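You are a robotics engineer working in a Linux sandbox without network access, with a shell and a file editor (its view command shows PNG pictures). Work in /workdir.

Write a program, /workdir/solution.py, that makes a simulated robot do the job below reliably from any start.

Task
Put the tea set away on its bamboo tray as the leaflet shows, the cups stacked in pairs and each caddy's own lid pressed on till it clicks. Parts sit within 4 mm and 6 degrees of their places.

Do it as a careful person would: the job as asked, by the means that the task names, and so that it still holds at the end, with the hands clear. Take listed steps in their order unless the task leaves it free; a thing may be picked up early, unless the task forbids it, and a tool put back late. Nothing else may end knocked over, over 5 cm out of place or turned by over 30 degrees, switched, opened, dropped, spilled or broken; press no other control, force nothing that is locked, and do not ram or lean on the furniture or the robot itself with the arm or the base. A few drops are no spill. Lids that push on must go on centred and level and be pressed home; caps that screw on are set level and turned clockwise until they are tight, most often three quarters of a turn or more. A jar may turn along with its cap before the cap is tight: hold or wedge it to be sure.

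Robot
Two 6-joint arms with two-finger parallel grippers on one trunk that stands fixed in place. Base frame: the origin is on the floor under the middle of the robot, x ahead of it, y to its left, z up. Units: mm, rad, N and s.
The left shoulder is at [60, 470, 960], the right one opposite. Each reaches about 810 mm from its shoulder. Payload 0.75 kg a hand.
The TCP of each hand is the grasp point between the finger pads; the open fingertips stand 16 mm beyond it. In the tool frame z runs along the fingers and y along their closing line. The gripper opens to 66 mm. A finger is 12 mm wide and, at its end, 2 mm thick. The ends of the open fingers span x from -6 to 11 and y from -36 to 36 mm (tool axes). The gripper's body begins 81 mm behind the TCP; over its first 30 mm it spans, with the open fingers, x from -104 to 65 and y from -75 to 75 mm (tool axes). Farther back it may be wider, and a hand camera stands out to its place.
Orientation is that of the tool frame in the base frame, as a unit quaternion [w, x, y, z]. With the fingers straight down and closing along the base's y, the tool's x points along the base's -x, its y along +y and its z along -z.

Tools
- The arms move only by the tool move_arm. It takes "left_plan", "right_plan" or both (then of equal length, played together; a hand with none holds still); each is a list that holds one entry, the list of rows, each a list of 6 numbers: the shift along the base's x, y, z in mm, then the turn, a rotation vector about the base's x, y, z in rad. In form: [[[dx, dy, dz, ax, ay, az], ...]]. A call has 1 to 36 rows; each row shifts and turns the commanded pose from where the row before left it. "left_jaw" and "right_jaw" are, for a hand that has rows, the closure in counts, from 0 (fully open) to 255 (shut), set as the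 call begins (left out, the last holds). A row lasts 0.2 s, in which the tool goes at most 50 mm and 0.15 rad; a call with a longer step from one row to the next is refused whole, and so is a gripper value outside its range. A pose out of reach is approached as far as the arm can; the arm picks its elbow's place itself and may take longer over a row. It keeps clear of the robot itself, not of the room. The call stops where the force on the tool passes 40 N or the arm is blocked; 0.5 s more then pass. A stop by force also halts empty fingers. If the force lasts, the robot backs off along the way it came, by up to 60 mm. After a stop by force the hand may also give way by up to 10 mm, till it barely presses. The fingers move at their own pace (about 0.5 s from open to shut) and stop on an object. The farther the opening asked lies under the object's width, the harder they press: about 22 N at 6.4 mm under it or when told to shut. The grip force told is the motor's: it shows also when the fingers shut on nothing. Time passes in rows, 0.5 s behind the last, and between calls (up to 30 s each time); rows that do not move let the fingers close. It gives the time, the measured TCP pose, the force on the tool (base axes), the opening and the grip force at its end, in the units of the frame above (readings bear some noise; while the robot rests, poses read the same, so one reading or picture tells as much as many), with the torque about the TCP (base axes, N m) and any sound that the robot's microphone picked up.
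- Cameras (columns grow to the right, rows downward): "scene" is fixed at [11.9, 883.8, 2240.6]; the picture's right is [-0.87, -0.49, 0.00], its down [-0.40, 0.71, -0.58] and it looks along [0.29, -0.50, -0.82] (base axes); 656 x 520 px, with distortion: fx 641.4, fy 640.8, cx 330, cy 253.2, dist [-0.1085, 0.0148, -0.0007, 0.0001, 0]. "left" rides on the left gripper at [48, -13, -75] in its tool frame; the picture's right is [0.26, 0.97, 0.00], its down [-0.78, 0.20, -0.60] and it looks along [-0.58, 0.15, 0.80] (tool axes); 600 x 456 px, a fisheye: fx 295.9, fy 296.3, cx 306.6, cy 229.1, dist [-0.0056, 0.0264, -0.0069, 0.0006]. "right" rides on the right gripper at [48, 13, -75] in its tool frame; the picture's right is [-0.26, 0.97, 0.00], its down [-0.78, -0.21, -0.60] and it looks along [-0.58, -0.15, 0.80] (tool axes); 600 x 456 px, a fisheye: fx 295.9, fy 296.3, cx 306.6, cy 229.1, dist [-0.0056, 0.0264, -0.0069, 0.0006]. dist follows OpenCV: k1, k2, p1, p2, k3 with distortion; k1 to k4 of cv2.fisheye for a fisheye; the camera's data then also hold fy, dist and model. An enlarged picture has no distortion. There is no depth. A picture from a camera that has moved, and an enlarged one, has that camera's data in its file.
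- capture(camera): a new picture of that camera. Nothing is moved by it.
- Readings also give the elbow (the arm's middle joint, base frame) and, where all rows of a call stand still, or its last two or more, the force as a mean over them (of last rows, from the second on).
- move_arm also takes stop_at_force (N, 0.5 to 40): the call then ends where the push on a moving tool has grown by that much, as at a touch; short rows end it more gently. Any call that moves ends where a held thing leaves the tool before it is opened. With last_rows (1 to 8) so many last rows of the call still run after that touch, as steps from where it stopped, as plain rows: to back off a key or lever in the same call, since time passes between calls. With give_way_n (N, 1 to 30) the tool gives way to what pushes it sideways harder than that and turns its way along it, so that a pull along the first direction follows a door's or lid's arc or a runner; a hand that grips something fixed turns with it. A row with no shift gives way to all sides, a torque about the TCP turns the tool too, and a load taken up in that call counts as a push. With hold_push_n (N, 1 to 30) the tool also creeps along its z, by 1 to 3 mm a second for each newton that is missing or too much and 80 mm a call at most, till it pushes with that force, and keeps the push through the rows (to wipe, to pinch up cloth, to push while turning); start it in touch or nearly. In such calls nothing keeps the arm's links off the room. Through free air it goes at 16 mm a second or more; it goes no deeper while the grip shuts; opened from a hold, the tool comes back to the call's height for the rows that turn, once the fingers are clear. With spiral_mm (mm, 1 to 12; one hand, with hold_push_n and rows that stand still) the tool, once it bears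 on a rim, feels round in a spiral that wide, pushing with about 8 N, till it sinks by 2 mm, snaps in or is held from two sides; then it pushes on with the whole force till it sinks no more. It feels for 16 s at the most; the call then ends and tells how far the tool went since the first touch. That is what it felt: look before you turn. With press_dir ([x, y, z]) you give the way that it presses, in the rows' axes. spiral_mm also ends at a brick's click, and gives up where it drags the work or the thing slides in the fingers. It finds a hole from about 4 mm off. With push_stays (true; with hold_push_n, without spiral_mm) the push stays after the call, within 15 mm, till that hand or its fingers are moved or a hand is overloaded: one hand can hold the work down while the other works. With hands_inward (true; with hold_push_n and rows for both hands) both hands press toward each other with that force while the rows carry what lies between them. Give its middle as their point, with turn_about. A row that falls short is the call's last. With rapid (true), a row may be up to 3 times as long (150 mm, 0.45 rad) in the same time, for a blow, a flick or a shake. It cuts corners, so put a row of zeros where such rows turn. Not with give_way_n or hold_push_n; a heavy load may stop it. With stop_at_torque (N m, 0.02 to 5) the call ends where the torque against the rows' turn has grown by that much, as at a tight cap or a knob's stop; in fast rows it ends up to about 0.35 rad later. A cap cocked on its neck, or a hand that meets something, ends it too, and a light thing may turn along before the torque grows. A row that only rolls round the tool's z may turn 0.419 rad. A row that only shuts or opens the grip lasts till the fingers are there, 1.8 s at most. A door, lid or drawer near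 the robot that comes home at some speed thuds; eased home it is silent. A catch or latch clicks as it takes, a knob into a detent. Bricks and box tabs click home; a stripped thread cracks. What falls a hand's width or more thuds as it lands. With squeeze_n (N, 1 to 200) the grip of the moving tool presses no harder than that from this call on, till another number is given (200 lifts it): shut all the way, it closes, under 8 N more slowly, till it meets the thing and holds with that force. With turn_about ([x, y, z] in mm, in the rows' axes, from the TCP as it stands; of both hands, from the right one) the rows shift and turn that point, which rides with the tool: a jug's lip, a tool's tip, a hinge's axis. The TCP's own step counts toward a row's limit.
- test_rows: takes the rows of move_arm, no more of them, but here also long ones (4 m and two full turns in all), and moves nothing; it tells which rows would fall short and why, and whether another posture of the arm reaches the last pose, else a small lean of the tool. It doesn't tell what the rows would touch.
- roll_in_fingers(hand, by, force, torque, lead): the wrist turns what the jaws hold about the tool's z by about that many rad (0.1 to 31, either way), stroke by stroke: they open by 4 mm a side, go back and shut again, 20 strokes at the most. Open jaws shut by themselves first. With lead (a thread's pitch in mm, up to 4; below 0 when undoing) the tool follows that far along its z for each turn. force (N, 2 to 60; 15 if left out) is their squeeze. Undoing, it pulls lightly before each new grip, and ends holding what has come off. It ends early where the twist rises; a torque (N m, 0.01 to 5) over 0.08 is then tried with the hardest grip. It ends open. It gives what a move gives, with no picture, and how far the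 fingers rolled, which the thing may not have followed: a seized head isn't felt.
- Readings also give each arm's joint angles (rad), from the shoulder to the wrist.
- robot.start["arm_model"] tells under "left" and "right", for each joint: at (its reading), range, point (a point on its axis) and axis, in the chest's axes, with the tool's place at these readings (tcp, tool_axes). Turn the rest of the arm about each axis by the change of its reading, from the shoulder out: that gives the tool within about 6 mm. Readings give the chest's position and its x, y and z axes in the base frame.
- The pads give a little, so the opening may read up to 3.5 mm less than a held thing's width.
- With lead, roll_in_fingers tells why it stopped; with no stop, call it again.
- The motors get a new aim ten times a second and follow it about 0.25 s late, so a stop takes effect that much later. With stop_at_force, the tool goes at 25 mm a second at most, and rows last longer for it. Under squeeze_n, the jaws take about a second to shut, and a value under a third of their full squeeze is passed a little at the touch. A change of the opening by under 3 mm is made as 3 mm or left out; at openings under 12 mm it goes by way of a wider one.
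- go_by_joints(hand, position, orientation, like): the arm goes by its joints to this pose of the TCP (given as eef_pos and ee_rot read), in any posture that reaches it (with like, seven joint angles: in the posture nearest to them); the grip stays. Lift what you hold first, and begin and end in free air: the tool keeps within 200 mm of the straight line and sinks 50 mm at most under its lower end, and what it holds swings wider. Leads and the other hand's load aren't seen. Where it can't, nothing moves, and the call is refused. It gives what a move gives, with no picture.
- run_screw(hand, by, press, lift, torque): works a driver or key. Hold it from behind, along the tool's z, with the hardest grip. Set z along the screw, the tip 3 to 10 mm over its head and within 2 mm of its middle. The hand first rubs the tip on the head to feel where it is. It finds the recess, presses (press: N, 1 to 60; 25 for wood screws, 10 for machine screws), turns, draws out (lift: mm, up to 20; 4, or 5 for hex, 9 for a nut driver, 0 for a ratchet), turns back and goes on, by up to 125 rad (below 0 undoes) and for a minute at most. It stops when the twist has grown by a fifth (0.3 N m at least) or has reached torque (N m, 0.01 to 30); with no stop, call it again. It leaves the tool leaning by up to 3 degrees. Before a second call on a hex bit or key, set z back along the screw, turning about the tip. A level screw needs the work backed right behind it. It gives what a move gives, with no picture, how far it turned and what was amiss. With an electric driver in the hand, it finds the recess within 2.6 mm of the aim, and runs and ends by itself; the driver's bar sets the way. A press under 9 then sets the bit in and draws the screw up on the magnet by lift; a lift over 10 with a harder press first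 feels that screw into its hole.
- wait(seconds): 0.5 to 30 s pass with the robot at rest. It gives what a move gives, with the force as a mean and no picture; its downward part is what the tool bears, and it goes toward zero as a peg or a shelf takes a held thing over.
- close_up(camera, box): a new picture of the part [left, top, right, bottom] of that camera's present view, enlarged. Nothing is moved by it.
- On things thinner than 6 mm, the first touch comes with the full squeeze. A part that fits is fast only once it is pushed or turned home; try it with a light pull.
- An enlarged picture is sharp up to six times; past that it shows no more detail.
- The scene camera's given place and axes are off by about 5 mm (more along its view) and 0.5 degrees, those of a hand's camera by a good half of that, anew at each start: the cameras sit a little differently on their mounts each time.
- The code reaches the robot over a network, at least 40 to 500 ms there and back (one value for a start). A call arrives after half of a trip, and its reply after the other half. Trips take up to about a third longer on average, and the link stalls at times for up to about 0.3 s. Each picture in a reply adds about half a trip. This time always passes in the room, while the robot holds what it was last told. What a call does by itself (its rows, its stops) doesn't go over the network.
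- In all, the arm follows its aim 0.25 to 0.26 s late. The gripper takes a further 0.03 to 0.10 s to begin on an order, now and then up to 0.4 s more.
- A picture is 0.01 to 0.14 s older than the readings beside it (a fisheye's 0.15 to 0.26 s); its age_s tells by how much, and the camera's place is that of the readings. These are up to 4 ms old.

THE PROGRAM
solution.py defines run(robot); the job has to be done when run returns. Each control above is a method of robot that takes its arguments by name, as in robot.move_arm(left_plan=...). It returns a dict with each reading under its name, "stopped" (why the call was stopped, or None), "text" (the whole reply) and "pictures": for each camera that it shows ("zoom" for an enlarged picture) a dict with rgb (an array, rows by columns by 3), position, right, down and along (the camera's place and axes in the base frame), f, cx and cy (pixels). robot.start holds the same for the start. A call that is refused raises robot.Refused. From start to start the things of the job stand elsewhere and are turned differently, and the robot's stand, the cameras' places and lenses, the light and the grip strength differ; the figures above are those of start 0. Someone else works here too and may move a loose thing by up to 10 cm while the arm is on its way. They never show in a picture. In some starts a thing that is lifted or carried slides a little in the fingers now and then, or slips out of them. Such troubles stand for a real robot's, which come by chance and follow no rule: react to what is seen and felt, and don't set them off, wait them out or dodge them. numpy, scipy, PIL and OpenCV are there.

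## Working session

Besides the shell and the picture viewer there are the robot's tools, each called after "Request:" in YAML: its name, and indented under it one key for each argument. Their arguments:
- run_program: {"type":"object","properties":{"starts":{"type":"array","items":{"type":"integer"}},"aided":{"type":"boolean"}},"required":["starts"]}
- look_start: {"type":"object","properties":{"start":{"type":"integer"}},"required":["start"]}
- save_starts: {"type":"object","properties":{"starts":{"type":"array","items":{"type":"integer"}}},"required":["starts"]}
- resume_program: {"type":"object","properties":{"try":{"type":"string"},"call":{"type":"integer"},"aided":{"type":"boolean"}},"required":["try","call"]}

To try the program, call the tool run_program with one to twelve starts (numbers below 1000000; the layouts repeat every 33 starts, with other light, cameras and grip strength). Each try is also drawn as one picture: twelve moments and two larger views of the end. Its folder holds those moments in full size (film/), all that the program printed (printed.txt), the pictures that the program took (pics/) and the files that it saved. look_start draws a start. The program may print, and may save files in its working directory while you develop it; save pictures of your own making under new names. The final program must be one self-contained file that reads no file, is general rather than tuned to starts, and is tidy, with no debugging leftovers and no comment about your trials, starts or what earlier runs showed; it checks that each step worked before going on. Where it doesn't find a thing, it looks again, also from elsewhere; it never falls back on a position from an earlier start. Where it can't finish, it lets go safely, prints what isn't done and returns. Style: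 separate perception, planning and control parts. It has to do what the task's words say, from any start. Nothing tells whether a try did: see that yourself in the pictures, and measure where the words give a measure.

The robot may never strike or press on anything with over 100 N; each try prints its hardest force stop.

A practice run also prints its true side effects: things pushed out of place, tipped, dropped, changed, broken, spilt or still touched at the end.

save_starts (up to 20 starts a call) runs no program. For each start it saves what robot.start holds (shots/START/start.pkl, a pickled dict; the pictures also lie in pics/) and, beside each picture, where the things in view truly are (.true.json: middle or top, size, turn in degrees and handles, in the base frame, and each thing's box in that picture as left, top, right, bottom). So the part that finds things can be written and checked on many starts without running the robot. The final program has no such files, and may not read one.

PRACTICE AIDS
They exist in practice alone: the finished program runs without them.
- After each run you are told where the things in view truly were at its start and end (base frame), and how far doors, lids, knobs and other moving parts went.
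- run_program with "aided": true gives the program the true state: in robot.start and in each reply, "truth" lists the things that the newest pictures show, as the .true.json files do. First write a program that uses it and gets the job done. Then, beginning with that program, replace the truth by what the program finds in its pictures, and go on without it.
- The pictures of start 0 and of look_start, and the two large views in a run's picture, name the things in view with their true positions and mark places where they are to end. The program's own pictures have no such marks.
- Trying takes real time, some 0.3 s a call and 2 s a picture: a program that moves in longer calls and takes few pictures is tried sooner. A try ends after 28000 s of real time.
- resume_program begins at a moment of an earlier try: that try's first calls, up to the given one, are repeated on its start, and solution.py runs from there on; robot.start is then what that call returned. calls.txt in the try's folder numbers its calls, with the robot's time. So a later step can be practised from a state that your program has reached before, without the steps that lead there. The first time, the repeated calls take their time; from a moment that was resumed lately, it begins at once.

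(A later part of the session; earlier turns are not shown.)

Request:
run_program:
  starts: [112,113,114,115,116,117,118,119,120,121]

```text
start 112: the program ran to its end; ended at 481 s after 218 calls; force stops 0; side effects: none; picture: runs/019_start112/film.png
truly, at the start (base frame, mm): bamboo tea tray middle [578.0, 63.0, 753.0], turned 96.0 degrees; small clay pot middle [711.0, 356.0, 765.0], turned 76.0 degrees; steel infuser middle [417.0, 69.0, 759.0], turned -63.0 degrees; clay pot lid middle [313.0, 144.0, 753.0], turned -132.0 degrees; small pitcher middle [438.0, 266.0, 771.0], turned 115.0 degrees; tasting cup middle [593.0, 265.0, 756.0], turned -97.0 degrees; tasting cup middle [396.0, -36.0, 756.0], turned 54.0 degrees; tasting cup middle [401.0, 354.0, 756.0], turned -65.0 degrees; tasting cup middle [295.0, -138.0, 756.0], turned -155.0 degrees; green caddy middle [636.0, -165.0, 771.0], turned -1.0 degrees; red caddy middle [464.0, -127.0, 771.0], turned 91.0 degrees; green caddy lid middle [384.0, -164.0, 748.0], turned 85.0 degrees; red caddy lid middle [546.0, -171.0, 748.0], turned -45.0 degrees
truly, at the end (base frame, mm): bamboo tea tray middle [578.0, 62.0, 753.0], turned 96.0 degrees; small clay pot middle [544.0, 2.0, 775.0], turned 94.0 degrees; steel infuser middle [543.0, 3.0, 789.0], turned -92.0 degrees; clay pot lid middle [544.0, 3.0, 816.0], turned -170.0 degrees; small pitcher middle [535.0, 123.0, 781.0], turned 95.0 degrees; tasting cup middle [593.0, 265.0, 756.0], turned -97.0 degrees; tasting cup middle [396.0, -36.0, 756.0], turned 54.0 degrees; tasting cup middle [401.0, 354.0, 756.0], turned -65.0 degrees; tasting cup middle [629.0, -25.0, 766.0], turned 145.0 degrees; green caddy middle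 [636.0, -165.0, 771.0], turned -1.0 degrees; red caddy middle [464.0, -127.0, 771.0], turned 91.0 degrees; green caddy lid middle [384.0, -164.0, 748.0], turned 85.0 degrees; red caddy lid middle [546.0, -171.0, 748.0], turned -45.0 degrees; battery candle middle [438.0, 465.0, 775.0], turned -90.0 degrees; gourd finial middle [358.0, 575.0, 759.0], turned -90.0 degrees
Giving up: no hand can bring the inner cup to its place
Not done: inner cup, outer top cup, inner top cup, green caddy, red caddy, green lid, red lid
calls 218 pics 65 cpu 93 MB 269

start 113: the program ran to its end; ended at 1197 s after 573 calls; force stops 0; side effects: none; picture: runs/019_start113/film.png
truly, at the start (base frame, mm): bamboo tea tray middle [493.0, -55.0, 753.0], turned -90.0 degrees; small clay pot middle [515.0, 221.0, 765.0], turned -83.0 degrees; steel infuser middle [429.0, 161.0, 759.0], turned 11.0 degrees; clay pot lid middle [698.0, 214.0, 753.0], turned 12.0 degrees; small pitcher middle [313.0, 244.0, 771.0], turned -137.0 degrees; tasting cup middle [352.0, 128.0, 756.0], turned -13.0 degrees; tasting cup middle [358.0, -350.0, 756.0], turned 59.0 degrees; tasting cup middle [365.0, 7.0, 756.0], turned 87.0 degrees; tasting cup middle [560.0, -271.0, 756.0], turned -67.0 degrees; green caddy middle [705.0, -334.0, 771.0], turned -155.0 degrees; red caddy middle [547.0, -357.0, 771.0], turned 86.0 degrees; green caddy lid middle [473.0, -293.0, 748.0], turned 99.0 degrees; red caddy lid middle [293.0, -187.0, 748.0], turned 5.0 degrees; battery candle middle [388.0, 365.0, 775.0], turned -90.0 degrees; leaflet middle [763.0, -53.0, 873.0], turned -85.0 degrees
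truly, at the end (base frame, mm): bamboo tea tray middle [494.0, -55.0, 753.0], turned -90.0 degrees; small clay pot middle [533.0, 0.0, 775.0], turned -88.0 degrees; steel infuser middle [533.0, -1.0, 789.0], turned 49.0 degrees; clay pot lid middle [534.0, -1.0, 816.0], turned -3.0 degrees; small pitcher middle [533.0, -119.0, 781.0], turned -90.0 degrees; tasting cup middle [450.0, 36.0, 766.0], turned -15.0 degrees; tasting cup middle [451.0, -28.0, 790.0], turned 54.0 degrees; tasting cup middle [451.0, 37.0, 790.0], turned 82.0 degrees; tasting cup middle [451.0, -27.0, 766.0], turned -69.0 degrees; green caddy middle [449.0, -87.0, 781.0], turned -91.0 degrees; red caddy middle [450.0, -149.0, 781.0], turned 117.0 degrees; green caddy lid middle [449.0, -87.0, 808.0], turned 112.0 degrees; red caddy lid middle [450.0, -149.0, 808.0], turned -3.0 degrees; gourd finial middle [308.0, 475.0, 759.0], turned -90.0 degrees; battery candle middle [388.0, 365.0, 775.0], turned -90.0 degrees; candle cup middle [373.0, 435.0, 757.0], turned -90.0 degrees
The tea set is put away.
calls 573 pics 173 cpu 171 MB 338

start 114: the program ran to its end; ended at 878 s after 496 calls; force stops 0; side effects: none; picture: runs/019_start114/film.png
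truly, at the start (base frame, mm): bamboo tea tray middle [533.0, -74.0, 753.0], turned -85.0 degrees; small clay pot middle [466.0, 231.0, 765.0], turned 67.0 degrees; steel infuser middle [371.0, -25.0, 759.0], turned -175.0 degrees; clay pot lid middle [364.0, 304.0, 753.0], turned 126.0 degrees; small pitcher middle [583.0, 217.0, 771.0], turned -37.0 degrees; tasting cup middle [330.0, 146.0, 756.0], turned -175.0 degrees; tasting cup middle [476.0, 125.0, 756.0], turned 14.0 degrees; tasting cup middle [373.0, -332.0, 756.0], turned 102.0 degrees; tasting cup middle [316.0, -122.0, 756.0], turned 95.0 degrees; green caddy middle [314.0, -202.0, 771.0], turned -113.0 degrees; red caddy middle [483.0, -286.0, 771.0], turned 43.0 degrees; green caddy lid middle [528.0, -368.0, 748.0], turned -114.0 degrees; red caddy lid middle [625.0, -326.0, 748.0], turned 118.0 degrees; battery candle middle [388.0, 365.0, 775.0], turned -90.0 degrees; candle cup middle [373.0, 435.0, 757.0], turned -90.0 degrees
truly, at the end (base frame, mm): bamboo tea tray middle [535.0, -75.0, 753.0], turned -85.0 degrees; small clay pot middle [569.0, -16.0, 775.0], turned -87.0 degrees; steel infuser middle [569.0, -17.0, 789.0], turned 137.0 degrees; clay pot lid middle [570.0, -18.0, 816.0], turned 63.0 degrees; small pitcher middle [579.0, -135.0, 781.0], turned -84.0 degrees; tasting cup middle [484.0, 11.0, 790.0], turned 149.0 degrees; tasting cup middle [484.0, 11.0, 766.0], turned 7.0 degrees; tasting cup middle [489.0, -53.0, 790.0], turned 114.0 degrees; tasting cup middle [489.0, -52.0, 766.0], turned 71.0 degrees; green caddy middle [495.0, -111.0, 781.0], turned -95.0 degrees; red caddy middle [500.0, -173.0, 781.0], turned 86.0 degrees; green caddy lid middle [495.0, -111.0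, 808.0], turned -83.0 degrees; red caddy lid middle [500.0, -173.0, 808.0], turned 142.0 degrees; gourd finial middle [308.0, 475.0, 759.0], turned -90.0 degrees; battery candle middle [388.0, 365.0, 775.0], turned -90.0 degrees; candle cup middle [373.0, 435.0, 757.0], turned -90.0 degrees
The tea set is put away.
calls 496 pics 123 cpu 135 MB 279

start 115: the program ran to its end; ended at 1811 s after 881 calls; force stops 0; side effects: none; picture: runs/019_start115/film.png
truly, at the start (base frame, mm): bamboo tea tray middle [513.0, -67.0, 753.0], turned -88.0 degrees; small clay pot middle [620.0, 273.0, 765.0], turned 98.0 degrees; steel infuser middle [438.0, 236.0, 759.0], turned -6.0 degrees; clay pot lid middle [436.0, 165.0, 753.0], turned 83.0 degrees; small pitcher middle [332.0, 194.0, 771.0], turned -143.0 degrees; tasting cup middle [326.0, 72.0, 756.0], turned -16.0 degrees; tasting cup middle [370.0, -29.0, 756.0], turned -77.0 degrees; tasting cup middle [283.0, -23.0, 756.0], turned -19.0 degrees; tasting cup middle [382.0, -158.0, 756.0], turned -68.0 degrees; green caddy middle [569.0, -289.0, 771.0], turned -158.0 degrees; red caddy middle [315.0, -255.0, 771.0], turned -69.0 degrees; green caddy lid middle [463.0, -276.0, 748.0], turned 160.0 degrees; red caddy lid middle [291.0, -116.0, 748.0], turned 75.0 degrees; battery candle middle [388.0, 365.0, 775.0], turned -90.0 degrees
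truly, at the end (base frame, mm): bamboo tea tray middle [515.0, -69.0, 753.0], turned -88.0 degrees; small clay pot middle [552.0, -12.0, 775.0], turned -90.0 degrees; steel infuser middle [551.0, -13.0, 789.0], turned -69.0 degrees; clay pot lid middle [551.0, -14.0, 816.0], turned 122.0 degrees; small pitcher middle [553.0, -133.0, 781.0], turned -89.0 degrees; tasting cup middle [469.0, 20.0, 766.0], turned 2.0 degrees; tasting cup middle [413.0, -45.0, 764.0], turned -77.0 degrees; tasting cup middle [470.0, 20.0, 790.0], turned -2.0 degrees; tasting cup middle [471.0, -41.0, 766.0], turned -65.0 degrees; green caddy middle [569.0, -289.0, 771.0], turned -158.0 degrees; red caddy middle [315.0, -255.0, 771.0], turned -69.0 degrees; green caddy lid middle [463.0, -276.0, 748.0], turned 160.0 degrees; red caddy lid middle [291.0, -116.0, 748.0], turned 75.0 degrees; gourd finial middle [308.0, 475.0, 759.0], turned -90.0 degrees; battery candle middle [388.0, 365.0, 775.0], turned -90.0 degrees; candle cup middle [373.0, 435.0, 757.0], turned -90.0 degrees
Taking stock again: the outer cup is not where it was
Taking stock again: stopped in row 5 (left hand): the held thing left the tool; the commanded pose is now the measured one
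Taking stock again: the outer top cup has shifted too far to reach its seat
Taking stock again: the outer top cup does not go into its seat
Taking stock again: the outer top cup has shifted too far to reach its seat
Taking stock again: stopped in row 12 (right hand): the held thing left the tool; the commanded pose is now the measured one
Giving up: the inner top cup was not found
Not done: inner top cup, green caddy, red caddy, green lid, red lid
calls 881 pics 278 cpu 290 MB 371

start 116: the program ran to its end; ended at 735 s after 436 calls; force stops 0; side effects: none; picture: runs/019_start116/film.png
truly, at the start (base frame, mm): bamboo tea tray middle [493.0, -5.0, 753.0], turned -90.0 degrees; small clay pot middle [532.0, 215.0, 765.0], turned 158.0 degrees; steel infuser middle [436.0, 342.0, 759.0], turned -54.0 degrees; clay pot lid middle [351.0, 333.0, 753.0], turned -146.0 degrees; small pitcher middle [583.0, 314.0, 771.0], turned -27.0 degrees; tasting cup middle [348.0, 181.0, 756.0], turned -114.0 degrees; tasting cup middle [327.0, -44.0, 756.0], turned -106.0 degrees; tasting cup middle [342.0, 78.0, 756.0], turned 43.0 degrees; tasting cup middle [337.0, -127.0, 756.0], turned 160.0 degrees; green caddy middle [632.0, -76.0, 771.0], turned 100.0 degrees; red caddy middle [458.0, -190.0, 771.0], turned -81.0 degrees; green caddy lid middle [349.0, -267.0, 748.0], turned -50.0 degrees; red caddy lid middle [560.0, -262.0, 748.0], turned 117.0 degrees; battery candle middle [388.0, 415.0, 775.0], turned -90.0 degrees; leaflet middle [787.0, -47.0, 873.0], turned -86.0 degrees
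truly, at the end (base frame, mm): bamboo tea tray middle [493.0, -5.0, 753.0], turned -90.0 degrees; small clay pot middle [532.0, 50.0, 775.0], turned -91.0 degrees; steel infuser middle [532.0, 49.0, 789.0], turned -125.0 degrees; clay pot lid middle [532.0, 49.0, 816.0], turned 136.0 degrees; small pitcher middle [531.0, -69.0, 781.0], turned -90.0 degrees; tasting cup middle [450.0, 85.0, 766.0], turned -114.0 degrees; tasting cup middle [451.0, 85.0, 790.0], turned -88.0 degrees; tasting cup middle [449.0, 22.0, 766.0], turned 50.0 degrees; tasting cup middle [450.0, 21.0, 790.0], turned 125.0 degrees; green caddy middle [449.0, -39.0, 781.0], turned 150.0 degrees; red caddy middle [449.0, -99.0, 781.0], turned -49.0 degrees; green caddy lid middle [449.0, -39.0, 808.0], turned -55.0 degrees; red caddy lid middle [449.0, -99.0, 808.0], turned 136.0 degrees; battery candle middle [388.0, 415.0, 775.0], turned -90.0 degrees; gourd finial middle [308.0, 525.0, 759.0], turned -90.0 degrees; candle cup middle [373.0, 485.0, 757.0], turned -90.0 degrees
The tea set is put away.
calls 436 pics 115 cpu 141 MB 283

start 117: the program ran to its end; ended at 1283 s after 728 calls; force stops 0; side effects: none; picture: runs/019_start117/film.png
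truly, at the start (base frame, mm): bamboo tea tray middle [482.0, -33.0, 753.0], turned -89.0 degrees; small clay pot middle [612.0, 192.0, 765.0], turned -14.0 degrees; steel infuser middle [334.0, 239.0, 759.0], turned 173.0 degrees; clay pot lid middle [604.0, 280.0, 753.0], turned 159.0 degrees; small pitcher middle [386.0, 339.0, 771.0], turned 3.0 degrees; tasting cup middle [529.0, 301.0, 756.0], turned 86.0 degrees; tasting cup middle [313.0, 131.0, 756.0], turned -108.0 degrees; tasting cup middle [306.0, -78.0, 756.0], turned -176.0 degrees; tasting cup middle [350.0, -174.0, 756.0], turned -74.0 degrees; green caddy middle [555.0, -248.0, 771.0], turned 113.0 degrees; red caddy middle [434.0, -224.0, 771.0], turned -40.0 degrees; green caddy lid middle [624.0, -212.0, 748.0], turned -2.0 degrees; red caddy lid middle [336.0, -316.0, 748.0], turned -27.0 degrees; battery candle middle [388.0, 415.0, 775.0], turned -90.0 degrees; candle cup middle [373.0, 485.0, 757.0], turned -90.0 degrees; lantern roof middle [528.0, 490.0, 772.0], turned -80.0 degrees
truly, at the end (base frame, mm): bamboo tea tray middle [482.0, -34.0, 753.0], turned -89.0 degrees; small clay pot middle [520.0, 22.0, 775.0], turned -89.0 degrees; steel infuser middle [521.0, 21.0, 789.0], turned -138.0 degrees; clay pot lid middle [522.0, 20.0, 816.0], turned 130.0 degrees; small pitcher middle [522.0, -98.0, 781.0], turned -90.0 degrees; tasting cup middle [437.0, 54.0, 790.0], turned 56.0 degrees; tasting cup middle [437.0, 55.0, 766.0], turned -93.0 degrees; tasting cup middle [439.0, -6.0, 766.0], turned 173.0 degrees; tasting cup middle [440.0, -6.0, 790.0], turned -72.0 degrees; green caddy middle [439.0, -69.0, 781.0], turned 138.0 degrees; red caddy middle [441.0, -127.0, 781.0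], turned -6.0 degrees; green caddy lid middle [439.0, -69.0, 808.0], turned 90.0 degrees; red caddy lid middle [441.0, -127.0, 808.0], turned -7.0 degrees; battery candle middle [388.0, 415.0, 775.0], turned -90.0 degrees; gourd finial middle [308.0, 525.0, 759.0], turned -90.0 degrees; candle cup middle [373.0, 485.0, 757.0], turned -90.0 degrees
Taking stock again: the pitcher is not where it was
Taking stock again: the outer cup has shifted too far to reach its seat
Taking stock again: stopped in row 1 (left hand): the held thing left the tool; the commanded pose is now the measured one
Taking stock again: the red lid does not go into its seat
The tea set is put away.
calls 728 pics 217 cpu 239 MB 320

start 118: the program ran to its end; ended at 894 s after 486 calls; force stops 0; side effects: none; picture: runs/019_start118/film.png
truly, at the start (base frame, mm): bamboo tea tray middle [521.0, 82.0, 753.0], turned -84.0 degrees; small clay pot middle [575.0, 296.0, 765.0], turned -56.0 degrees; steel infuser middle [370.0, 170.0, 759.0], turned -42.0 degrees; clay pot lid middle [324.0, 462.0, 753.0], turned -100.0 degrees; small pitcher middle [413.0, 306.0, 771.0], turned 114.0 degrees; tasting cup middle [533.0, 411.0, 756.0], turned -153.0 degrees; tasting cup middle [360.0, 58.0, 756.0], turned -105.0 degrees; tasting cup middle [288.0, -30.0, 756.0], turned -93.0 degrees; tasting cup middle [623.0, -98.0, 756.0], turned -175.0 degrees; green caddy middle [323.0, -194.0, 771.0], turned 174.0 degrees; red caddy middle [430.0, -127.0, 771.0], turned 21.0 degrees; green caddy lid middle [373.0, -16.0, 748.0], turned -16.0 degrees; red caddy lid middle [526.0, -156.0, 748.0], turned -128.0 degrees; battery candle middle [388.0, 515.0, 775.0], turned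 -90.0 degrees
truly, at the end (base frame, mm): bamboo tea tray middle [522.0, 82.0, 753.0], turned -84.0 degrees; small clay pot middle [555.0, 141.0, 775.0], turned -84.0 degrees; steel infuser middle [556.0, 140.0, 789.0], turned -36.0 degrees; clay pot lid middle [556.0, 141.0, 816.0], turned 169.0 degrees; small pitcher middle [565.0, 21.0, 781.0], turned -85.0 degrees; tasting cup middle [470.0, 168.0, 766.0], turned 176.0 degrees; tasting cup middle [476.0, 106.0, 766.0], turned -94.0 degrees; tasting cup middle [471.0, 169.0, 790.0], turned -64.0 degrees; tasting cup middle [476.0, 106.0, 790.0], turned -134.0 degrees; green caddy middle [481.0, 45.0, 781.0], turned 155.0 degrees; red caddy middle [487.0, -16.0, 781.0], turned 30.0 degrees; green caddy lid middle [481.0, 45.0, 808.0], turned -4.0 degrees; red caddy lid middle [487.0, -16.0, 808.0], turned -115.0 degrees; battery candle middle [388.0, 515.0, 775.0], turned -90.0 degrees; gourd finial middle [308.0, 625.0, 759.0], turned -90.0 degrees; candle cup middle [373.0, 585.0, 757.0], turned -90.0 degrees
The tea set is put away.
calls 486 pics 121 cpu 138 MB 277

start 119: the program ran to its end; ended at 747 s after 415 calls; force stops 0; side effects: none; picture: runs/019_start119/film.png
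truly, at the start (base frame, mm): bamboo tea tray middle [465.0, -37.0, 753.0], turned -91.0 degrees; small clay pot middle [585.0, 184.0, 765.0], turned 60.0 degrees; steel infuser middle [278.0, 26.0, 759.0], turned 71.0 degrees; clay pot lid middle [540.0, 283.0, 753.0], turned 4.0 degrees; small pitcher middle [360.0, 249.0, 771.0], turned -107.0 degrees; tasting cup middle [282.0, 133.0, 756.0], turned -70.0 degrees; tasting cup middle [463.0, 184.0, 756.0], turned -22.0 degrees; tasting cup middle [319.0, -178.0, 756.0], turned 16.0 degrees; tasting cup middle [415.0, -360.0, 756.0], turned 152.0 degrees; green caddy middle [588.0, -317.0, 771.0], turned -56.0 degrees; red caddy middle [599.0, -173.0, 771.0], turned -10.0 degrees; green caddy lid middle [320.0, -102.0, 748.0], turned 60.0 degrees; red caddy lid middle [383.0, -259.0, 748.0], turned -119.0 degrees; battery candle middle [388.0, 365.0, 775.0], turned -90.0 degrees; candle cup middle [373.0, 435.0, 757.0], turned -90.0 degrees; gourd finial middle [308.0, 475.0, 759.0], turned -90.0 degrees
truly, at the end (base frame, mm): bamboo tea tray middle [465.0, -37.0, 753.0], turned -91.0 degrees; small clay pot middle [505.0, 17.0, 775.0], turned -89.0 degrees; steel infuser middle [505.0, 15.0, 789.0], turned 92.0 degrees; clay pot lid middle [504.0, 15.0, 816.0], turned -58.0 degrees; small pitcher middle [502.0, -104.0, 781.0], turned -92.0 degrees; tasting cup middle [424.0, 55.0, 766.0], turned -60.0 degrees; tasting cup middle [425.0, 56.0, 790.0], turned -36.0 degrees; tasting cup middle [422.0, -8.0, 766.0], turned 21.0 degrees; tasting cup middle [423.0, -7.0, 790.0], turned 163.0 degrees; green caddy middle [420.0, -70.0, 781.0], turned -6.0 degrees; red caddy middle [419.0, -130.0, 781.0],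 turned 7.0 degrees; green caddy lid middle [420.0, -70.0, 808.0], turned 64.0 degrees; red caddy lid middle [419.0, -130.0, 808.0], turned -109.0 degrees; gourd finial middle [308.0, 475.0, 759.0], turned -90.0 degrees; battery candle middle [388.0, 365.0, 775.0], turned -90.0 degrees; candle cup middle [373.0, 435.0, 757.0], turned -90.0 degrees
The tea set is put away.
calls 415 pics 117 cpu 134 MB 286

start 120: the program ran to its end; ended at 1282 s after 562 calls; force stops 0; side effects: none; picture: runs/019_start120/film.png
truly, at the start (base frame, mm): bamboo tea tray middle [517.0, 22.0, 753.0], turned -91.0 degrees; small clay pot middle [515.0, 265.0, 765.0], turned 86.0 degrees; steel infuser middle [319.0, 49.0, 759.0], turned 45.0 degrees; clay pot lid middle [407.0, 213.0, 753.0], turned 77.0 degrees; small pitcher middle [395.0, 289.0, 771.0], turned -96.0 degrees; tasting cup middle [292.0, 321.0, 756.0], turned 120.0 degrees; tasting cup middle [287.0, -33.0, 756.0], turned -40.0 degrees; tasting cup middle [407.0, -230.0, 756.0], turned -31.0 degrees; tasting cup middle [376.0, -84.0, 756.0], turned -112.0 degrees; green caddy middle [501.0, -164.0, 771.0], turned 28.0 degrees; red caddy middle [626.0, -290.0, 771.0], turned 61.0 degrees; green caddy lid middle [419.0, -335.0, 748.0], turned 26.0 degrees; red caddy lid middle [315.0, -211.0, 748.0], turned 107.0 degrees; battery candle middle [388.0, 415.0, 775.0], turned -90.0 degrees; leaflet middle [734.0, 11.0, 873.0], turned -89.0 degrees; candle cup middle [373.0, 485.0, 757.0], turned -90.0 degrees
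truly, at the end (base frame, mm): bamboo tea tray middle [518.0, 21.0, 753.0], turned -91.0 degrees; small clay pot middle [557.0, 76.0, 775.0], turned -90.0 degrees; steel infuser middle [557.0, 75.0, 789.0], turned 97.0 degrees; clay pot lid middle [557.0, 74.0, 816.0], turned 117.0 degrees; small pitcher middle [554.0, -44.0, 781.0], turned -92.0 degrees; tasting cup middle [475.0, 112.0, 766.0], turned 107.0 degrees; tasting cup middle [474.0, 50.0, 766.0], turned -16.0 degrees; tasting cup middle [476.0, 112.0, 790.0], turned 9.0 degrees; tasting cup middle [473.0, 49.0, 790.0], turned -96.0 degrees; green caddy middle [472.0, -12.0, 781.0], turned 47.0 degrees; red caddy middle [473.0, -71.0, 781.0], turned 95.0 degrees; green caddy lid middle [472.0, -12.0, 808.0], turned 1.0 degrees; red caddy lid middle [473.0, -71.0, 808.0], turned 63.0 degrees; battery candle middle [388.0, 415.0, 775.0], turned -90.0 degrees; gourd finial middle [308.0, 525.0, 759.0], turned -90.0 degrees; candle cup middle [373.0, 485.0, 757.0], turned -90.0 degrees
Taking stock again: stopped in row 4 (left hand): the held thing left the tool; the commanded pose is now the measured one
Taking stock again: the inner cup has shifted too far to reach its seat
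The tea set is put away.
calls 562 pics 165 cpu 206 MB 310

start 121: the program ran to its end; ended at 430 s after 172 calls; force stops 0; side effects: none; picture: runs/019_start121/film.png
truly, at the start (base frame, mm): bamboo tea tray middle [581.0, -49.0, 753.0], turned -82.0 degrees; small clay pot middle [607.0, 156.0, 765.0], turned -95.0 degrees; steel infuser middle [399.0, -27.0, 759.0], turned 107.0 degrees; clay pot lid middle [399.0, 176.0, 753.0], turned 128.0 degrees; small pitcher middle [396.0, 87.0, 771.0], turned 5.0 degrees; tasting cup middle [620.0, 299.0, 756.0], turned -10.0 degrees; tasting cup middle [297.0, 154.0, 756.0], turned 94.0 degrees; tasting cup middle [516.0, 183.0, 756.0], turned -93.0 degrees; tasting cup middle [316.0, -129.0, 756.0], turned 51.0 degrees; green caddy middle [597.0, -289.0, 771.0], turned 149.0 degrees; red caddy middle [505.0, -296.0, 771.0], turned 151.0 degrees; green caddy lid middle [414.0, -329.0, 748.0], turned -36.0 degrees; red caddy lid middle [421.0, -107.0, 748.0], turned 65.0 degrees; battery candle middle [438.0, 365.0, 775.0], turned -90.0 degrees; candle cup middle [423.0, 435.0, 757.0], turned -90.0 degrees
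truly, at the end (base frame, mm): bamboo tea tray middle [581.0, -49.0, 753.0], turned -82.0 degrees; small clay pot middle [611.0, 13.0, 775.0], turned -82.0 degrees; steel infuser middle [399.0, -27.0, 759.0], turned 107.0 degrees; clay pot lid middle [399.0, 176.0, 753.0], turned 129.0 degrees; small pitcher middle [477.0, 99.0, 767.0], turned 136.0 degrees; tasting cup middle [620.0, 299.0, 756.0], turned -10.0 degrees; tasting cup middle [297.0, 154.0, 756.0], turned 94.0 degrees; tasting cup middle [516.0, 183.0, 756.0], turned -93.0 degrees; tasting cup middle [316.0, -129.0, 756.0], turned 51.0 degrees; green caddy middle [597.0, -289.0, 771.0], turned 149.0 degrees; red caddy middle [505.0, -296.0, 771.0], turned 151.0 degrees; green caddy lid middle [414.0, -329.0, 748.0], turned -36.0 degrees; red caddy lid middle [421.0, -107.0, 748.0], turned 65.0 degrees; gourd finial middle [358.0, 475.0, 759.0], turned -90.0 degrees; battery candle middle [438.0, 365.0, 775.0], turned -90.0 degrees; candle cup middle [423.0, 435.0, 757.0], turned -90.0 degrees
Taking stock again: stopped in row 5 (left hand): the held thing left the tool; the commanded pose is now the measured one
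Giving up: no hand can bring the pitcher to its place
Not done: pitcher, infuser, pot lid, outer cup, inner cup, outer top cup, inner top cup, green caddy, red caddy, green lid, red lid
calls 172 pics 73 cpu 107 MB 329
```

```bash
cd /workdir; python dev/sum.py 019 | cut -c1-220 | head -150
```

```text
019_start112 
019_start113 43:seat pitcher [0.5 1.7 2.7] tilt 1; 166:in hand red caddy sup0.40; 166:slide red caddy [-3 -2  0 -2  3  0]; 170:in hand red caddy sup0.40; 218:seat green lid [-0.  -1.1  4.8] tilt 10; 264:seat red lid [0.4
019_start114 23:slide pitcher [ 4 -1 -2 -1 -3  1]; 25:slide pitcher [-3  3  1  2  2 -1]; 36:slide pitcher [ 0  3 -2  1  1  1]; 108:3rd entry outer cup; 197:slide red caddy [-3 -3  0 -3  3  0]; 204:borne6 red caddy 12.6; 
019_start115 113:borne6 outer cup 3.2; 115:seat outer cup [1.7 1.9 4.4] tilt 10; 117:locate outer cup sup0.13; 117:strange 2313; 118:MISHAP the outer cup is not where it was; 122:review outer cup False 0.54; 151:MISHAP s
019_start116 29:in hand pitcher sup0.37; 169:slide red caddy [-3 -4  0 -4  3  0]; 180:3rd entry red caddy; 188:borne6 red caddy 0.8
019_start117 18:locate pitcher sup0.00; 18:strange 315; 19:MISHAP the pitcher is not where it was; 43:borne6 pitcher 2.7; 60:seat pitcher [1.8 0.6 2.8] tilt 1; 123:slide outer cup [ 2 -2  1 -7 -7  0]; 129:MISHAP the oute
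019_start118 115:3rd entry inner cup; 204:3rd entry green caddy
019_start119 169:in hand green caddy sup0.35
019_start120 7:MISHAP stopped in row 4 (left hand): the held thing left ; 41:in hand pitcher sup0.36; 115:slide inner cup [ 1 -2  0 -5 -3  0]; 122:3rd entry inner cup; 123:slide inner cup [ 2 -2  1 -4 -4  0]; 125:MISHAP 
019_start121 24:MISHAP stopped in row 5 (left hand): the held thing left ; 33:MISSING ['pitcher']
('enter', '') 167 mean 0.64 [0. 0. 1. 1. 1.]
('press', '') 28 mean 13.43 [ 6. 10. 14. 18. 18.]
('review', True) 106 mean 0.69 [0.3  0.55 0.72 0.79 0.85]
('review', False) 72 mean 0.11 [-0.12 -0.04  0.08  0.17  0.71]
```

View /workdir/runs/019_start121/film.png

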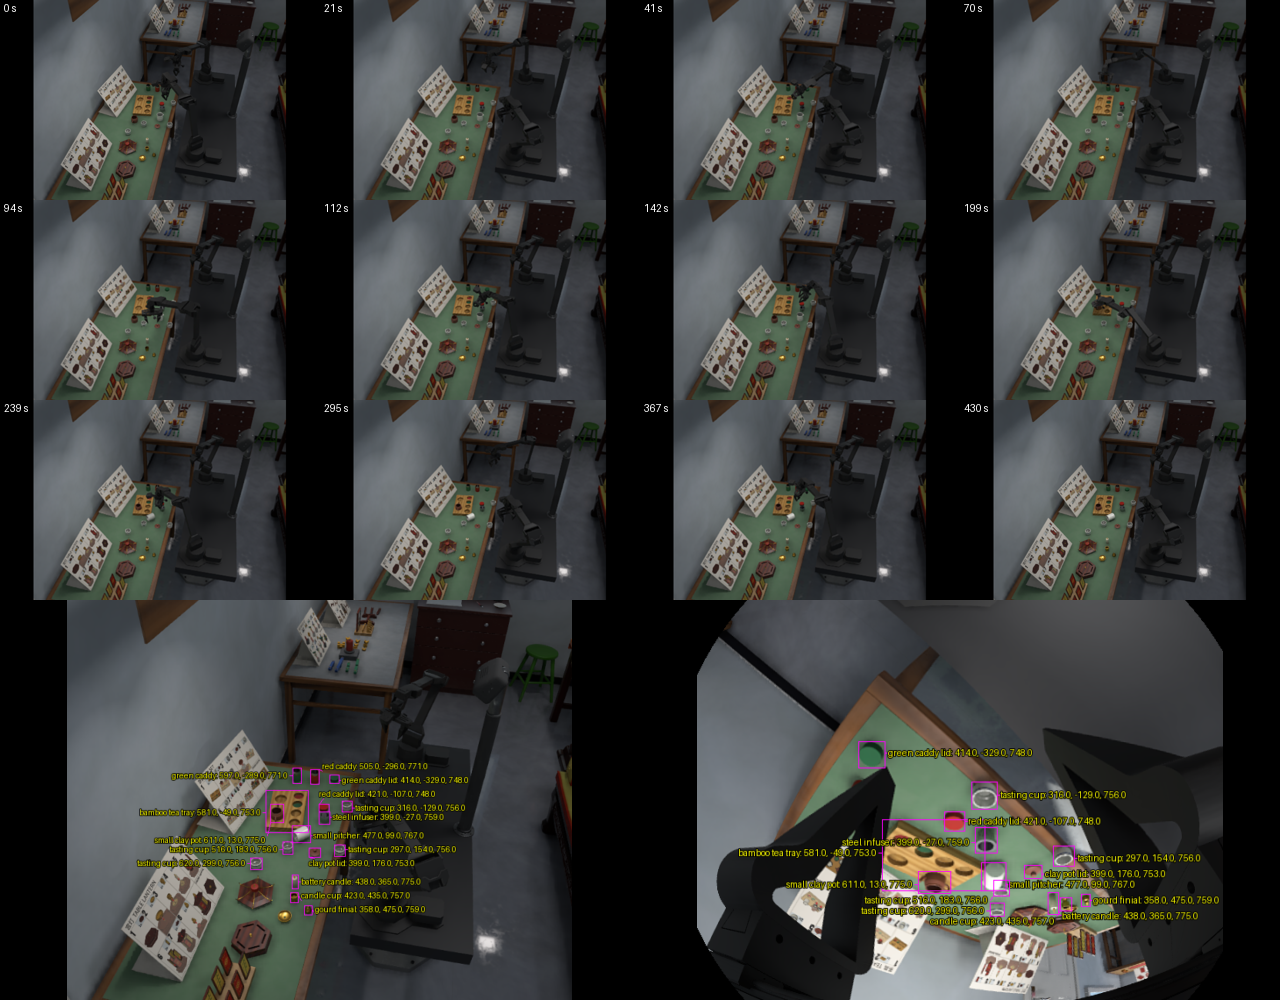

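```bash
cd /workdir && sed -n 15,45p runs/019_start121/notes.txt | cut -c1-200; echo; sed -n 1,14p runs/019_start120/notes.txt | cut -c1-200; echo; grep -B6 -A1 "left the tool" runs/019_start117/notes.txt | cut -c1-200
```

```text
14 #79 lowered [0.8 0.4 0.3 | -0.1 -0.2 0.2]
15 #83 tray sup 0.72 n 700 [0.1 0.8 0.1 | -0.0 0.2 -0.4]
16 #83 seated sup 0.68 n 240 [0.2 0.7 -0.7 | -0.2 0.3 0.5] 0.4
17 #83 plan pitcher left lean 0 cost 7.0 goal [366.  76. 740.]
18 #85 locate sup 0.77 n 130 [-0.8 0.4 2.7 | 0.0 0.0 7.9] 0
19 #87 locate sup 0.78 n 149 [0.2 0.6 -1.3 | 0.0 0.0 0.2] 0
20 #90 grasp [0.1 1.0 -0.2 | -0.1 -0.0 0.3]
21 #91 closed 53.0 22.9
22 #93 in hand sup 0.63 n 186 [0.3 -0.4 0.1 | 0.2 -0.8 -0.1]
23 #94 reply {'stopped': 'stopped in row 5 (left hand): the held thing left the tool; the commanded pose is now the measured one'} 239.0
24 #94 mishap stopped in row 5 (left hand): the held thing left the tool; the commanded pose is now the measured one
25 #134 align [(np.float64(0.79), 616), (np.float64(0.79), 753), (np.float64(0.88), 747), (np.float64(0.9), 538)]
26 #134 review pot True 0.7 [-0.2 1.3 0.0 | 0.0 0.0 0.3]
27 #134 review pitcher False -0.1 [0.2 -0.0 0.0 | 0.0 0.0 50.0]
28 #134 review infuser False -0.0 [-0.8 -0.4 0.0 | 0.0 0.0 -0.0]
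29 #134 review outer cup False 0.0 [-0.2 -0.9 0.0 | 0.0 0.0 0.0]
30 #134 review inner cup False -0.1 [-0.4 -0.5 0.0 | 0.0 0.0 0.0]
31 #134 review green caddy False 0.1 [-0.4 0.3 0.0 | 0.0 0.0 0.0]
32 #134 review red caddy False 0.1 [-0.2 -0.1 0.0 | 0.0 0.0 0.0]
33 #134 stock ['pitcher']
34 #171 align [(np.float64(0.87), 610), (np.float64(0.9), 561), (np.float64(0.84), 548), (np.float64(0.81), 618), (np.float64(0.85), 706)]
35 #171 review pot True 0.7 [-0.1 1.1 0.0 | 0.0 0.0 0.3]
36 #171 review pitcher False -0.1 [0.1 0.1 0.0 | 0.0 0.0 27.0]
37 #171 review infuser False -0.0 [-0.6 -0.2 0.0 | 0.0 0.0 0.0]
38 #171 review outer cup False -0.0 [0.1 -0.5 0.0 | 0.0 0.0 -0.0]
39 #171 review inner cup False -0.0 [-0.0 -0.3 0.0 | 0.0 0.0 -0.0]
40 #171 review green caddy False 0.1 [-0.3 -0.2 0.0 | 0.0 0.0 0.0]
41 #171 review red caddy False 0.1 [0.2 -0.3 0.0 | 0.0 0.0 0.0]
42 #171 stock 
43 #171 plan pitcher None lean 0 cost inf goal None

0 #58 stock 
1 #58 plan pot left lean 20 cost 3.3 goal [556.  73. 750.]
2 #61 locate sup 0.74 n 220 [-0.4 0.4 -0.8 | 0.0 0.0 -0.1] 0
3 #63 locate sup 0.73 n 289 [0.1 0.3 0.5 | 0.0 0.0 0.0] 0
4 #65 grasp [-0.3 -1.0 0.4 | -0.2 0.0 -0.0]
5 #66 closed 56.1 21.1
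6 #67 reply {'stopped': 'stopped in row 4 (left hand): the held thing left the tool; the commanded pose is now the measured one'} 226.5
7 #67 mishap stopped in row 4 (left hand): the held thing left the tool; the commanded pose is now the measured one
8 #107 align [(np.float64(0.89), 535), (np.float64(0.91), 603), (np.float64(0.88), 625), (np.float64(0.93), 630), (np.float64(0.88), 468)]
9 #107 review pot False 0.1 [-0.6 -0.9 0.0 | -0.0 -0.0 -99.7]
10 #107 review pitcher False -0.1 [-0.5 -0.1 0.0 | 0.0 0.0 100.0]
11 #107 review outer cup False 0.0 [-0.5 -0.0 0.0 | 0.0 0.0 0.0]
12 #107 review inner cup False 0.0 [-0.1 -0.4 0.0 | 0.0 0.0 0.0]
13 #107 review green caddy False 0.0 [-0.1 0.5 0.0 | 0.0 0.0 -0.0]

173 #367 plan outer top cup left lean 10 cost 0.7 goal [435.  57. 774.]
174 #370 locate sup 0.83 n 163 [0.2 0.3 1.0 | 0.0 0.0 0.0] 0
175 #372 locate sup 0.84 n 202 [-0.6 0.3 -0.2 | 0.0 0.0 0.0] 0
176 #374 grasp [-0.0 0.1 0.7 | -0.2 -0.2 -0.2]
177 #375 closed 44.5 26.0
178 #377 in hand sup 0.76 n 223 [-1.0 -0.4 1.1 | -0.3 0.1 0.0]
179 #378 reply {'stopped': 'stopped in row 1 (left hand): the held thing left the tool; the commanded pose is now the measured one'} 734.9
180 #378 mishap stopped in row 1 (left hand): the held thing left the tool; the commanded pose is now the measured one
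181 #418 align [(np.float64(0.73), 789), (np.float64(0.72), 904), (np.float64(0.77), 699), (np.float64(0.75), 1017), (np.float64(0.76), 819), (np.float64(0.76), 867)]
```

```bash
cd /workdir && sed -n 100,330p runs/019_start115/notes.txt | grep -v " review \| tray \| base " | cut -c1-170
```

```text
99 #215 in hand sup 0.77 n 297 [0.1 -0.0 -0.1 | -0.0 -0.1 -0.0]
101 #218 hover [0.1 0.4 0.4 | -0.2 -0.1 0.0]
102 #219 in hand sup 0.75 n 297 [-0.0 0.0 0.0 | 0.0 0.0 0.0]
104 #223 hover [-0.3 0.2 -1.3 | -0.1 -0.0 0.0]
105 #224 entered [0.5 -0.7 -0.7 | -0.3 -0.1 0.2]
106 #226 in hand sup 0.76 n 293 [0.7 -0.7 0.2 | -1.6 -1.7 0.0]
108 #228 hover [0.2 -0.4 0.3 | 0.0 0.0 0.1]
109 #229 entered [-0.6 0.5 -4.5 | 0.2 -0.0 -0.6]
110 #230 lowered [-0.6 0.5 3.5 | 0.2 -0.0 -0.6]
111 #231 borne 2 [-0.6 0.5 3.5 | -0.0 -0.1 -0.6]
112 #232 borne 4 [-0.4 0.5 3.4 | -0.0 -0.2 -0.7]
113 #233 borne 6 [-0.5 0.4 3.2 | -0.2 -0.2 -0.6]
115 #237 seated sup 0.78 n 196 [1.7 1.9 4.4 | -1.7 -10.7 96.8] 9.6
116 #237 plan outer cup left lean 10 cost 3.7 goal [472.  29. 750.]
117 #239 locate sup 0.13 n 172 [7.7 10.4 0.0 | 0.0 0.0 0.0] 2313
118 #239 mishap the outer cup is not where it was
119 #278 align [(np.float64(0.73), 745), (np.float64(0.73), 805), (np.float64(0.71), 689), (np.float64(0.68), 809), (np.float64(0.73), 614), (np.float64(0.76), 674)]
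127 #278 stock 
128 #278 plan inner cup right lean 10 cost 3.6 goal [475. -34. 750.]
129 #280 locate sup 0.79 n 167 [-0.3 -0.1 0.4 | 0.0 0.0 0.0] 0
130 #282 locate sup 0.83 n 206 [-0.1 -0.2 -0.4 | 0.0 0.0 -0.0] 0
131 #284 grasp [-0.2 -0.1 0.5 | -0.1 -0.1 0.2]
132 #285 closed 44.6 20.1
133 #287 in hand sup 0.86 n 225 [-0.2 0.3 0.2 | -0.0 -0.1 0.0]
134 #289 in hand sup 0.73 n 281 [-0.2 -0.1 0.1 | -0.1 0.3 0.0]
136 #291 hover [0.4 0.3 1.6 | 0.3 -0.1 -0.2]
137 #292 in hand sup 0.70 n 282 [0.0 -0.0 0.0 | -0.0 -0.1 -0.0]
139 #294 hover [-0.0 -0.2 0.6 | 0.0 -0.1 -0.1]
140 #295 entered [0.5 0.3 -5.0 | 0.0 -0.1 0.2]
141 #296 lowered [0.6 1.3 0.9 | 0.3 -0.4 0.4]
143 #300 seated sup 0.71 n 223 [-0.8 0.7 0.1 | -0.3 0.1 90.0] 0.3
144 #300 plan outer top cup left lean 10 cost 1.0 goal [472.  31. 774.]
145 #303 locate sup 0.83 n 172 [0.2 -0.1 0.9 | 0.0 0.0 0.0] 0
146 #306 locate sup 0.85 n 217 [-0.1 -0.1 -0.1 | 0.0 0.0 0.0] 0
147 #309 grasp [-0.3 1.0 -0.9 | 0.2 0.0 0.1]
148 #310 closed 44.6 19.7
149 #312 in hand sup 0.73 n 238 [-0.6 0.1 0.3 | 0.2 0.4 -0.0]
150 #313 reply {'stopped': 'stopped in row 5 (left hand): the held thing left the tool; the commanded pose is now the measured one'} 685.8
151 #313 mishap stopped in row 5 (left hand): the held thing left the tool; the commanded pose is now the measured one
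152 #353 align [(np.float64(0.68), 854), (np.float64(0.75), 808), (np.float64(0.76), 763), (np.float64(0.68), 951), (np.float64(0.7), 770), (np.float64(0.73), 842)]
161 #353 stock 
162 #353 plan outer top cup left lean 10 cost 1.1 goal [473.  32. 774.]
163 #356 locate sup 0.82 n 171 [1.0 -0.2 0.8 | 0.0 0.0 0.0] 0
164 #358 locate sup 0.85 n 216 [0.1 0.1 0.0 | 0.0 0.0 -0.0] 0
165 #361 grasp [0.8 -0.1 -0.2 | -0.2 -0.3 0.1]
166 #362 closed 44.6 20.1
167 #364 in hand sup 0.73 n 239 [-0.4 -0.0 0.2 | 0.1 0.1 0.0]
168 #366 in hand sup 0.77 n 273 [0.0 -0.0 -0.0 | -0.1 -0.0 -0.0]
171 #367 hover [0.1 -0.6 0.3 | 0.0 0.1 -0.1]
172 #368 in hand sup 0.76 n 270 [0.1 -0.0 -0.0 | -0.0 -0.1 0.0]
175 #372 hover [-0.6 -0.3 -0.8 | 0.1 0.1 0.1]
176 #373 entered [1.5 -1.9 -0.2 | -0.4 -0.4 -0.1]
177 #375 in hand sup 0.73 n 267 [0.8 -1.0 0.3 | -2.2 -2.2 0.0]
180 #379 hover [-0.6 -0.0 -1.0 | -0.2 -0.1 0.0]
181 #380 entered [1.8 -2.7 -0.5 | -0.4 -0.4 -0.2]
182 #382 in hand sup 0.73 n 266 [0.4 -0.3 0.1 | -0.7 -0.9 0.0]
185 #384 hover [-0.2 -0.1 -1.5 | 0.2 0.3 0.0]
186 #385 entered [-0.9 -1.2 -3.5 | -0.2 -0.1 -0.2]
187 #386 lowered [-0.7 -1.3 4.4 | -0.3 -0.2 -0.2]
188 #387 borne 2 [-0.9 -1.2 4.6 | -0.3 -0.2 -0.2]
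189 #388 borne 4 [-1.6 -0.5 4.1 | -0.1 -0.0 -0.4]
190 #389 borne 6 [-1.9 -0.2 3.3 | -0.1 -0.0 -0.4]
191 #392 in hand sup 0.57 n 235 [2.6 -2.6 0.8 | -6.4 -6.4 0.1]
194 #392 mishap the outer top cup has shifted too far to reach its seat
195 #394 aside outer top cup [468. 118. 740.]
196 #396 spot 0
197 #398 lowered [0.1 -0.8 2.2 | -0.1 -0.1 -0.0]
198 #438 align [(np.float64(0.66), 844), (np.float64(0.7), 1090), (np.float64(0.69), 1018), (np.float64(0.68), 797), (np.float64(0.72), 862), (np.float64(0.66), 512)]
207 #438 stock 
208 #438 plan outer top cup left lean 10 cost 1.1 goal [471.  31. 774.]
209 #441 locate sup 0.82 n 172 [0.1 0.1 0.9 | 0.0 0.0 -0.0] 0
210 #444 locate sup 0.91 n 215 [-0.1 -0.0 -0.3 | 0.0 0.0 0.0] 0
211 #446 grasp [0.8 0.1 0.7 | -0.2 -0.3 -0.0]
212 #447 closed 44.0 20.0
213 #449 in hand sup 0.85 n 231 [-0.3 -0.3 0.8 | -0.0 0.4 0.0]
214 #451 in hand sup 0.79 n 259 [0.0 -0.0 -0.0 | 0.0 -0.0 0.0]
217 #453 hover [-0.0 0.5 -2.6 | 0.0 0.0 0.3]
218 #454 in hand sup 0.76 n 263 [0.0 0.1 0.0 | 0.1 -0.0 0.0]
221 #456 hover [0.1 -0.1 -1.4 | 0.3 0.1 -0.0]
222 #457 entered [3.1 -3.0 0.5 | -0.8 -0.4 -0.2]
223 #459 in hand sup 0.75 n 261 [0.0 0.0 0.0 | 0.0 -0.0 0.0]
226 #466 hover [-0.3 0.5 -2.2 | -0.0 0.1 0.0]
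227 #467 entered [1.5 -1.2 -0.2 | -0.4 -0.5 0.0]
228 #469 in hand sup 0.77 n 261 [-0.0 -0.0 -0.0 | -0.1 0.0 -0.0]
231 #471 hover [0.1 -0.3 0.9 | -0.1 0.0 -0.3]
232 #472 entered [1.5 -1.7 -0.7 | -0.6 -0.5 -0.1]
233 #474 in hand sup 0.76 n 263 [0.0 -0.0 -0.0 | -0.0 -0.0 -0.0]
236 #478 hover [-0.4 0.5 -1.9 | -0.1 -0.1 -0.2]
237 #479 entered [1.9 -1.9 -0.2 | -0.3 -0.2 -0.0]
238 #481 in hand sup 0.78 n 261 [0.0 -0.1 -0.0 | -0.1 -0.0 -0.0]
241 #490 hover [1.0 -1.2 3.4 | -0.4 -0.4 0.0]
242 #491 entered [3.2 -2.9 6.0 | -1.0 -0.7 -0.0]
243 #493 in hand sup 0.75 n 264 [0.3 -0.3 0.2 | -0.8 -1.0 0.0]
246 #497 hover [-0.2 0.6 0.3 | -0.3 -0.1 0.2]
247 #498 entered [2.3 -2.9 -0.3 | -0.5 -0.4 0.1]
248 #500 in hand sup 0.74 n 266 [0.1 -0.1 -0.0 | -0.1 -0.1 -0.0]
251 #507 hover [0.6 -0.5 0.5 | -0.0 0.1 0.0]
252 #508 entered [2.5 -2.5 -1.1 | -0.7 -0.6 0.0]
253 #510 in hand sup 0.73 n 260 [0.3 -0.3 0.1 | -0.8 -0.8 -0.0]
256 #516 hover [0.0 -0.7 -0.6 | -0.3 -0.2 -0.1]
257 #517 entered [1.1 -2.5 -0.4 | -0.5 -0.4 -0.0]
258 #518 mishap the outer top cup does not go into its seat
259 #520 aside outer top cup [372.  64. 740.]
260 #522 spot 0
261 #524 lowered [0.3 -0.2 1.4 | -0.1 -0.0 0.2]
262 #565 align [(np.float64(0.72), 881), (np.float64(0.71), 1018), (np.float64(0.69), 562), (np.float64(0.65), 812), (np.float64(0.68), 758), (np.float64(0.68), 895), (np
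271 #565 stock 
272 #565 plan outer top cup left lean 10 cost 1.0 goal [471.  31. 774.]
273 #568 locate sup 0.82 n 174 [-0.1 0.2 0.8 | 0.0 0.0 0.0] 0
274 #570 locate sup 0.88 n 215 [-0.3 0.2 -0.1 | 0.0 0.0 -0.0] 0
275 #572 grasp [-0.3 0.8 -0.4 | 0.4 0.2 -0.0]
276 #573 closed 45.0 20.1
277 #575 in hand sup 0.81 n 239 [-0.1 -0.3 0.5 | 0.4 0.1 -0.0]
278 #577 in hand sup 0.77 n 269 [0.0 -0.0 -0.1 | -0.0 -0.0 0.0]
281 #579 hover [0.4 -1.0 0.8 | -0.1 -0.1 0.3]
282 #580 in hand sup 0.73 n 270 [0.0 0.0 0.1 | 0.0 -0.1 0.0]
285 #582 hover [0.3 0.1 1.2 | -0.3 -0.1 -0.2]
286 #583 entered [2.2 -2.1 -0.2 | -0.7 -0.6 -0.2]
287 #585 in hand sup 0.73 n 271 [0.3 -0.4 0.0 | -0.9 -0.7 -0.0]
290 #589 hover [0.6 0.0 -1.1 | 0.0 0.0 0.0]
291 #590 entered [1.6 -1.6 -0.4 | -0.4 -0.4 -0.1]
292 #592 in hand sup 0.74 n 267 [0.1 -0.2 0.0 | -0.6 -0.4 -0.0]
295 #594 hover [-0.1 0.2 -1.1 | 0.2 -0.2 0.1]
296 #595 entered [1.8 -1.1 -0.4 | -0.4 -0.4 0.0]
297 #597 in hand sup 0.76 n 267 [0.1 -0.2 0.0 | -0.6 -0.4 -0.0]
300 #605 hover [0.2 0.1 0.9 | 0.2 0.2 -0.0]
301 #606 entered [0.3 1.1 -4.7 | 0.0 0.2 0.5]
302 #607 lowered [-0.5 0.6 3.1 | -0.0 0.0 0.3]
303 #608 borne 2 [-0.5 0.9 2.9 | 0.1 -0.0 0.2]
304 #609 borne 4 [-0.6 1.2 2.8 | -0.1 -0.1 0.2]
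305 #610 borne 6 [-0.8 1.3 2.7 | -0.1 -0.1 0.1]
307 #614 seated sup 0.86 n 180 [0.6 0.5 3.7 | -1.2 -11.3 95.7] 10.1
308 #614 plan outer top cup left lean 10 cost 1.4 goal [472.  30. 774.]
309 #616 locate sup 0.82 n 176 [0.3 -0.1 -0.2 | -0.1 -0.2 0.0] 0
310 #618 locate sup 0.77 n 230 [-0.2 0.7 -0.1 | 0.5 -0.0 0.1] 0
311 #620 grasp [-0.5 0.3 1.1 | -0.4 -0.5 0.1]
312 #621 closed 44.3 19.6
313 #623 in hand sup 0.67 n 259 [0.2 -0.6 1.0 | 0.0 0.0 0.0]
314 #625 in hand sup 0.78 n 261 [0.1 0.1 0.0 | 0.2 -0.1 0.0]
317 #627 hover [-1.1 -0.3 -1.8 | 0.3 0.4 -0.1]
318 #628 in hand sup 0.76 n 264 [-0.0 -0.0 -0.0 | -0.0 0.0 0.0]
321 #634 hover [0.6 -0.4 2.2 | -0.6 -0.5 0.1]
322 #635 entered [2.7 -2.2 5.4 | -1.0 -0.9 0.0]
323 #637 in hand sup 0.73 n 257 [1.1 -1.8 0.5 | -4.4 -3.0 -0.1]
326 #641 hover [-0.1 0.0 -0.8 | -0.2 -0.1 0.3]
327 #642 entered [2.5 -3.0 -0.4 | -0.6 -0.7 -0.1]
328 #644 in hand sup 0.71 n 257 [-0.1 -0.3 0.1 | -0.6 0.1 -0.0]
```

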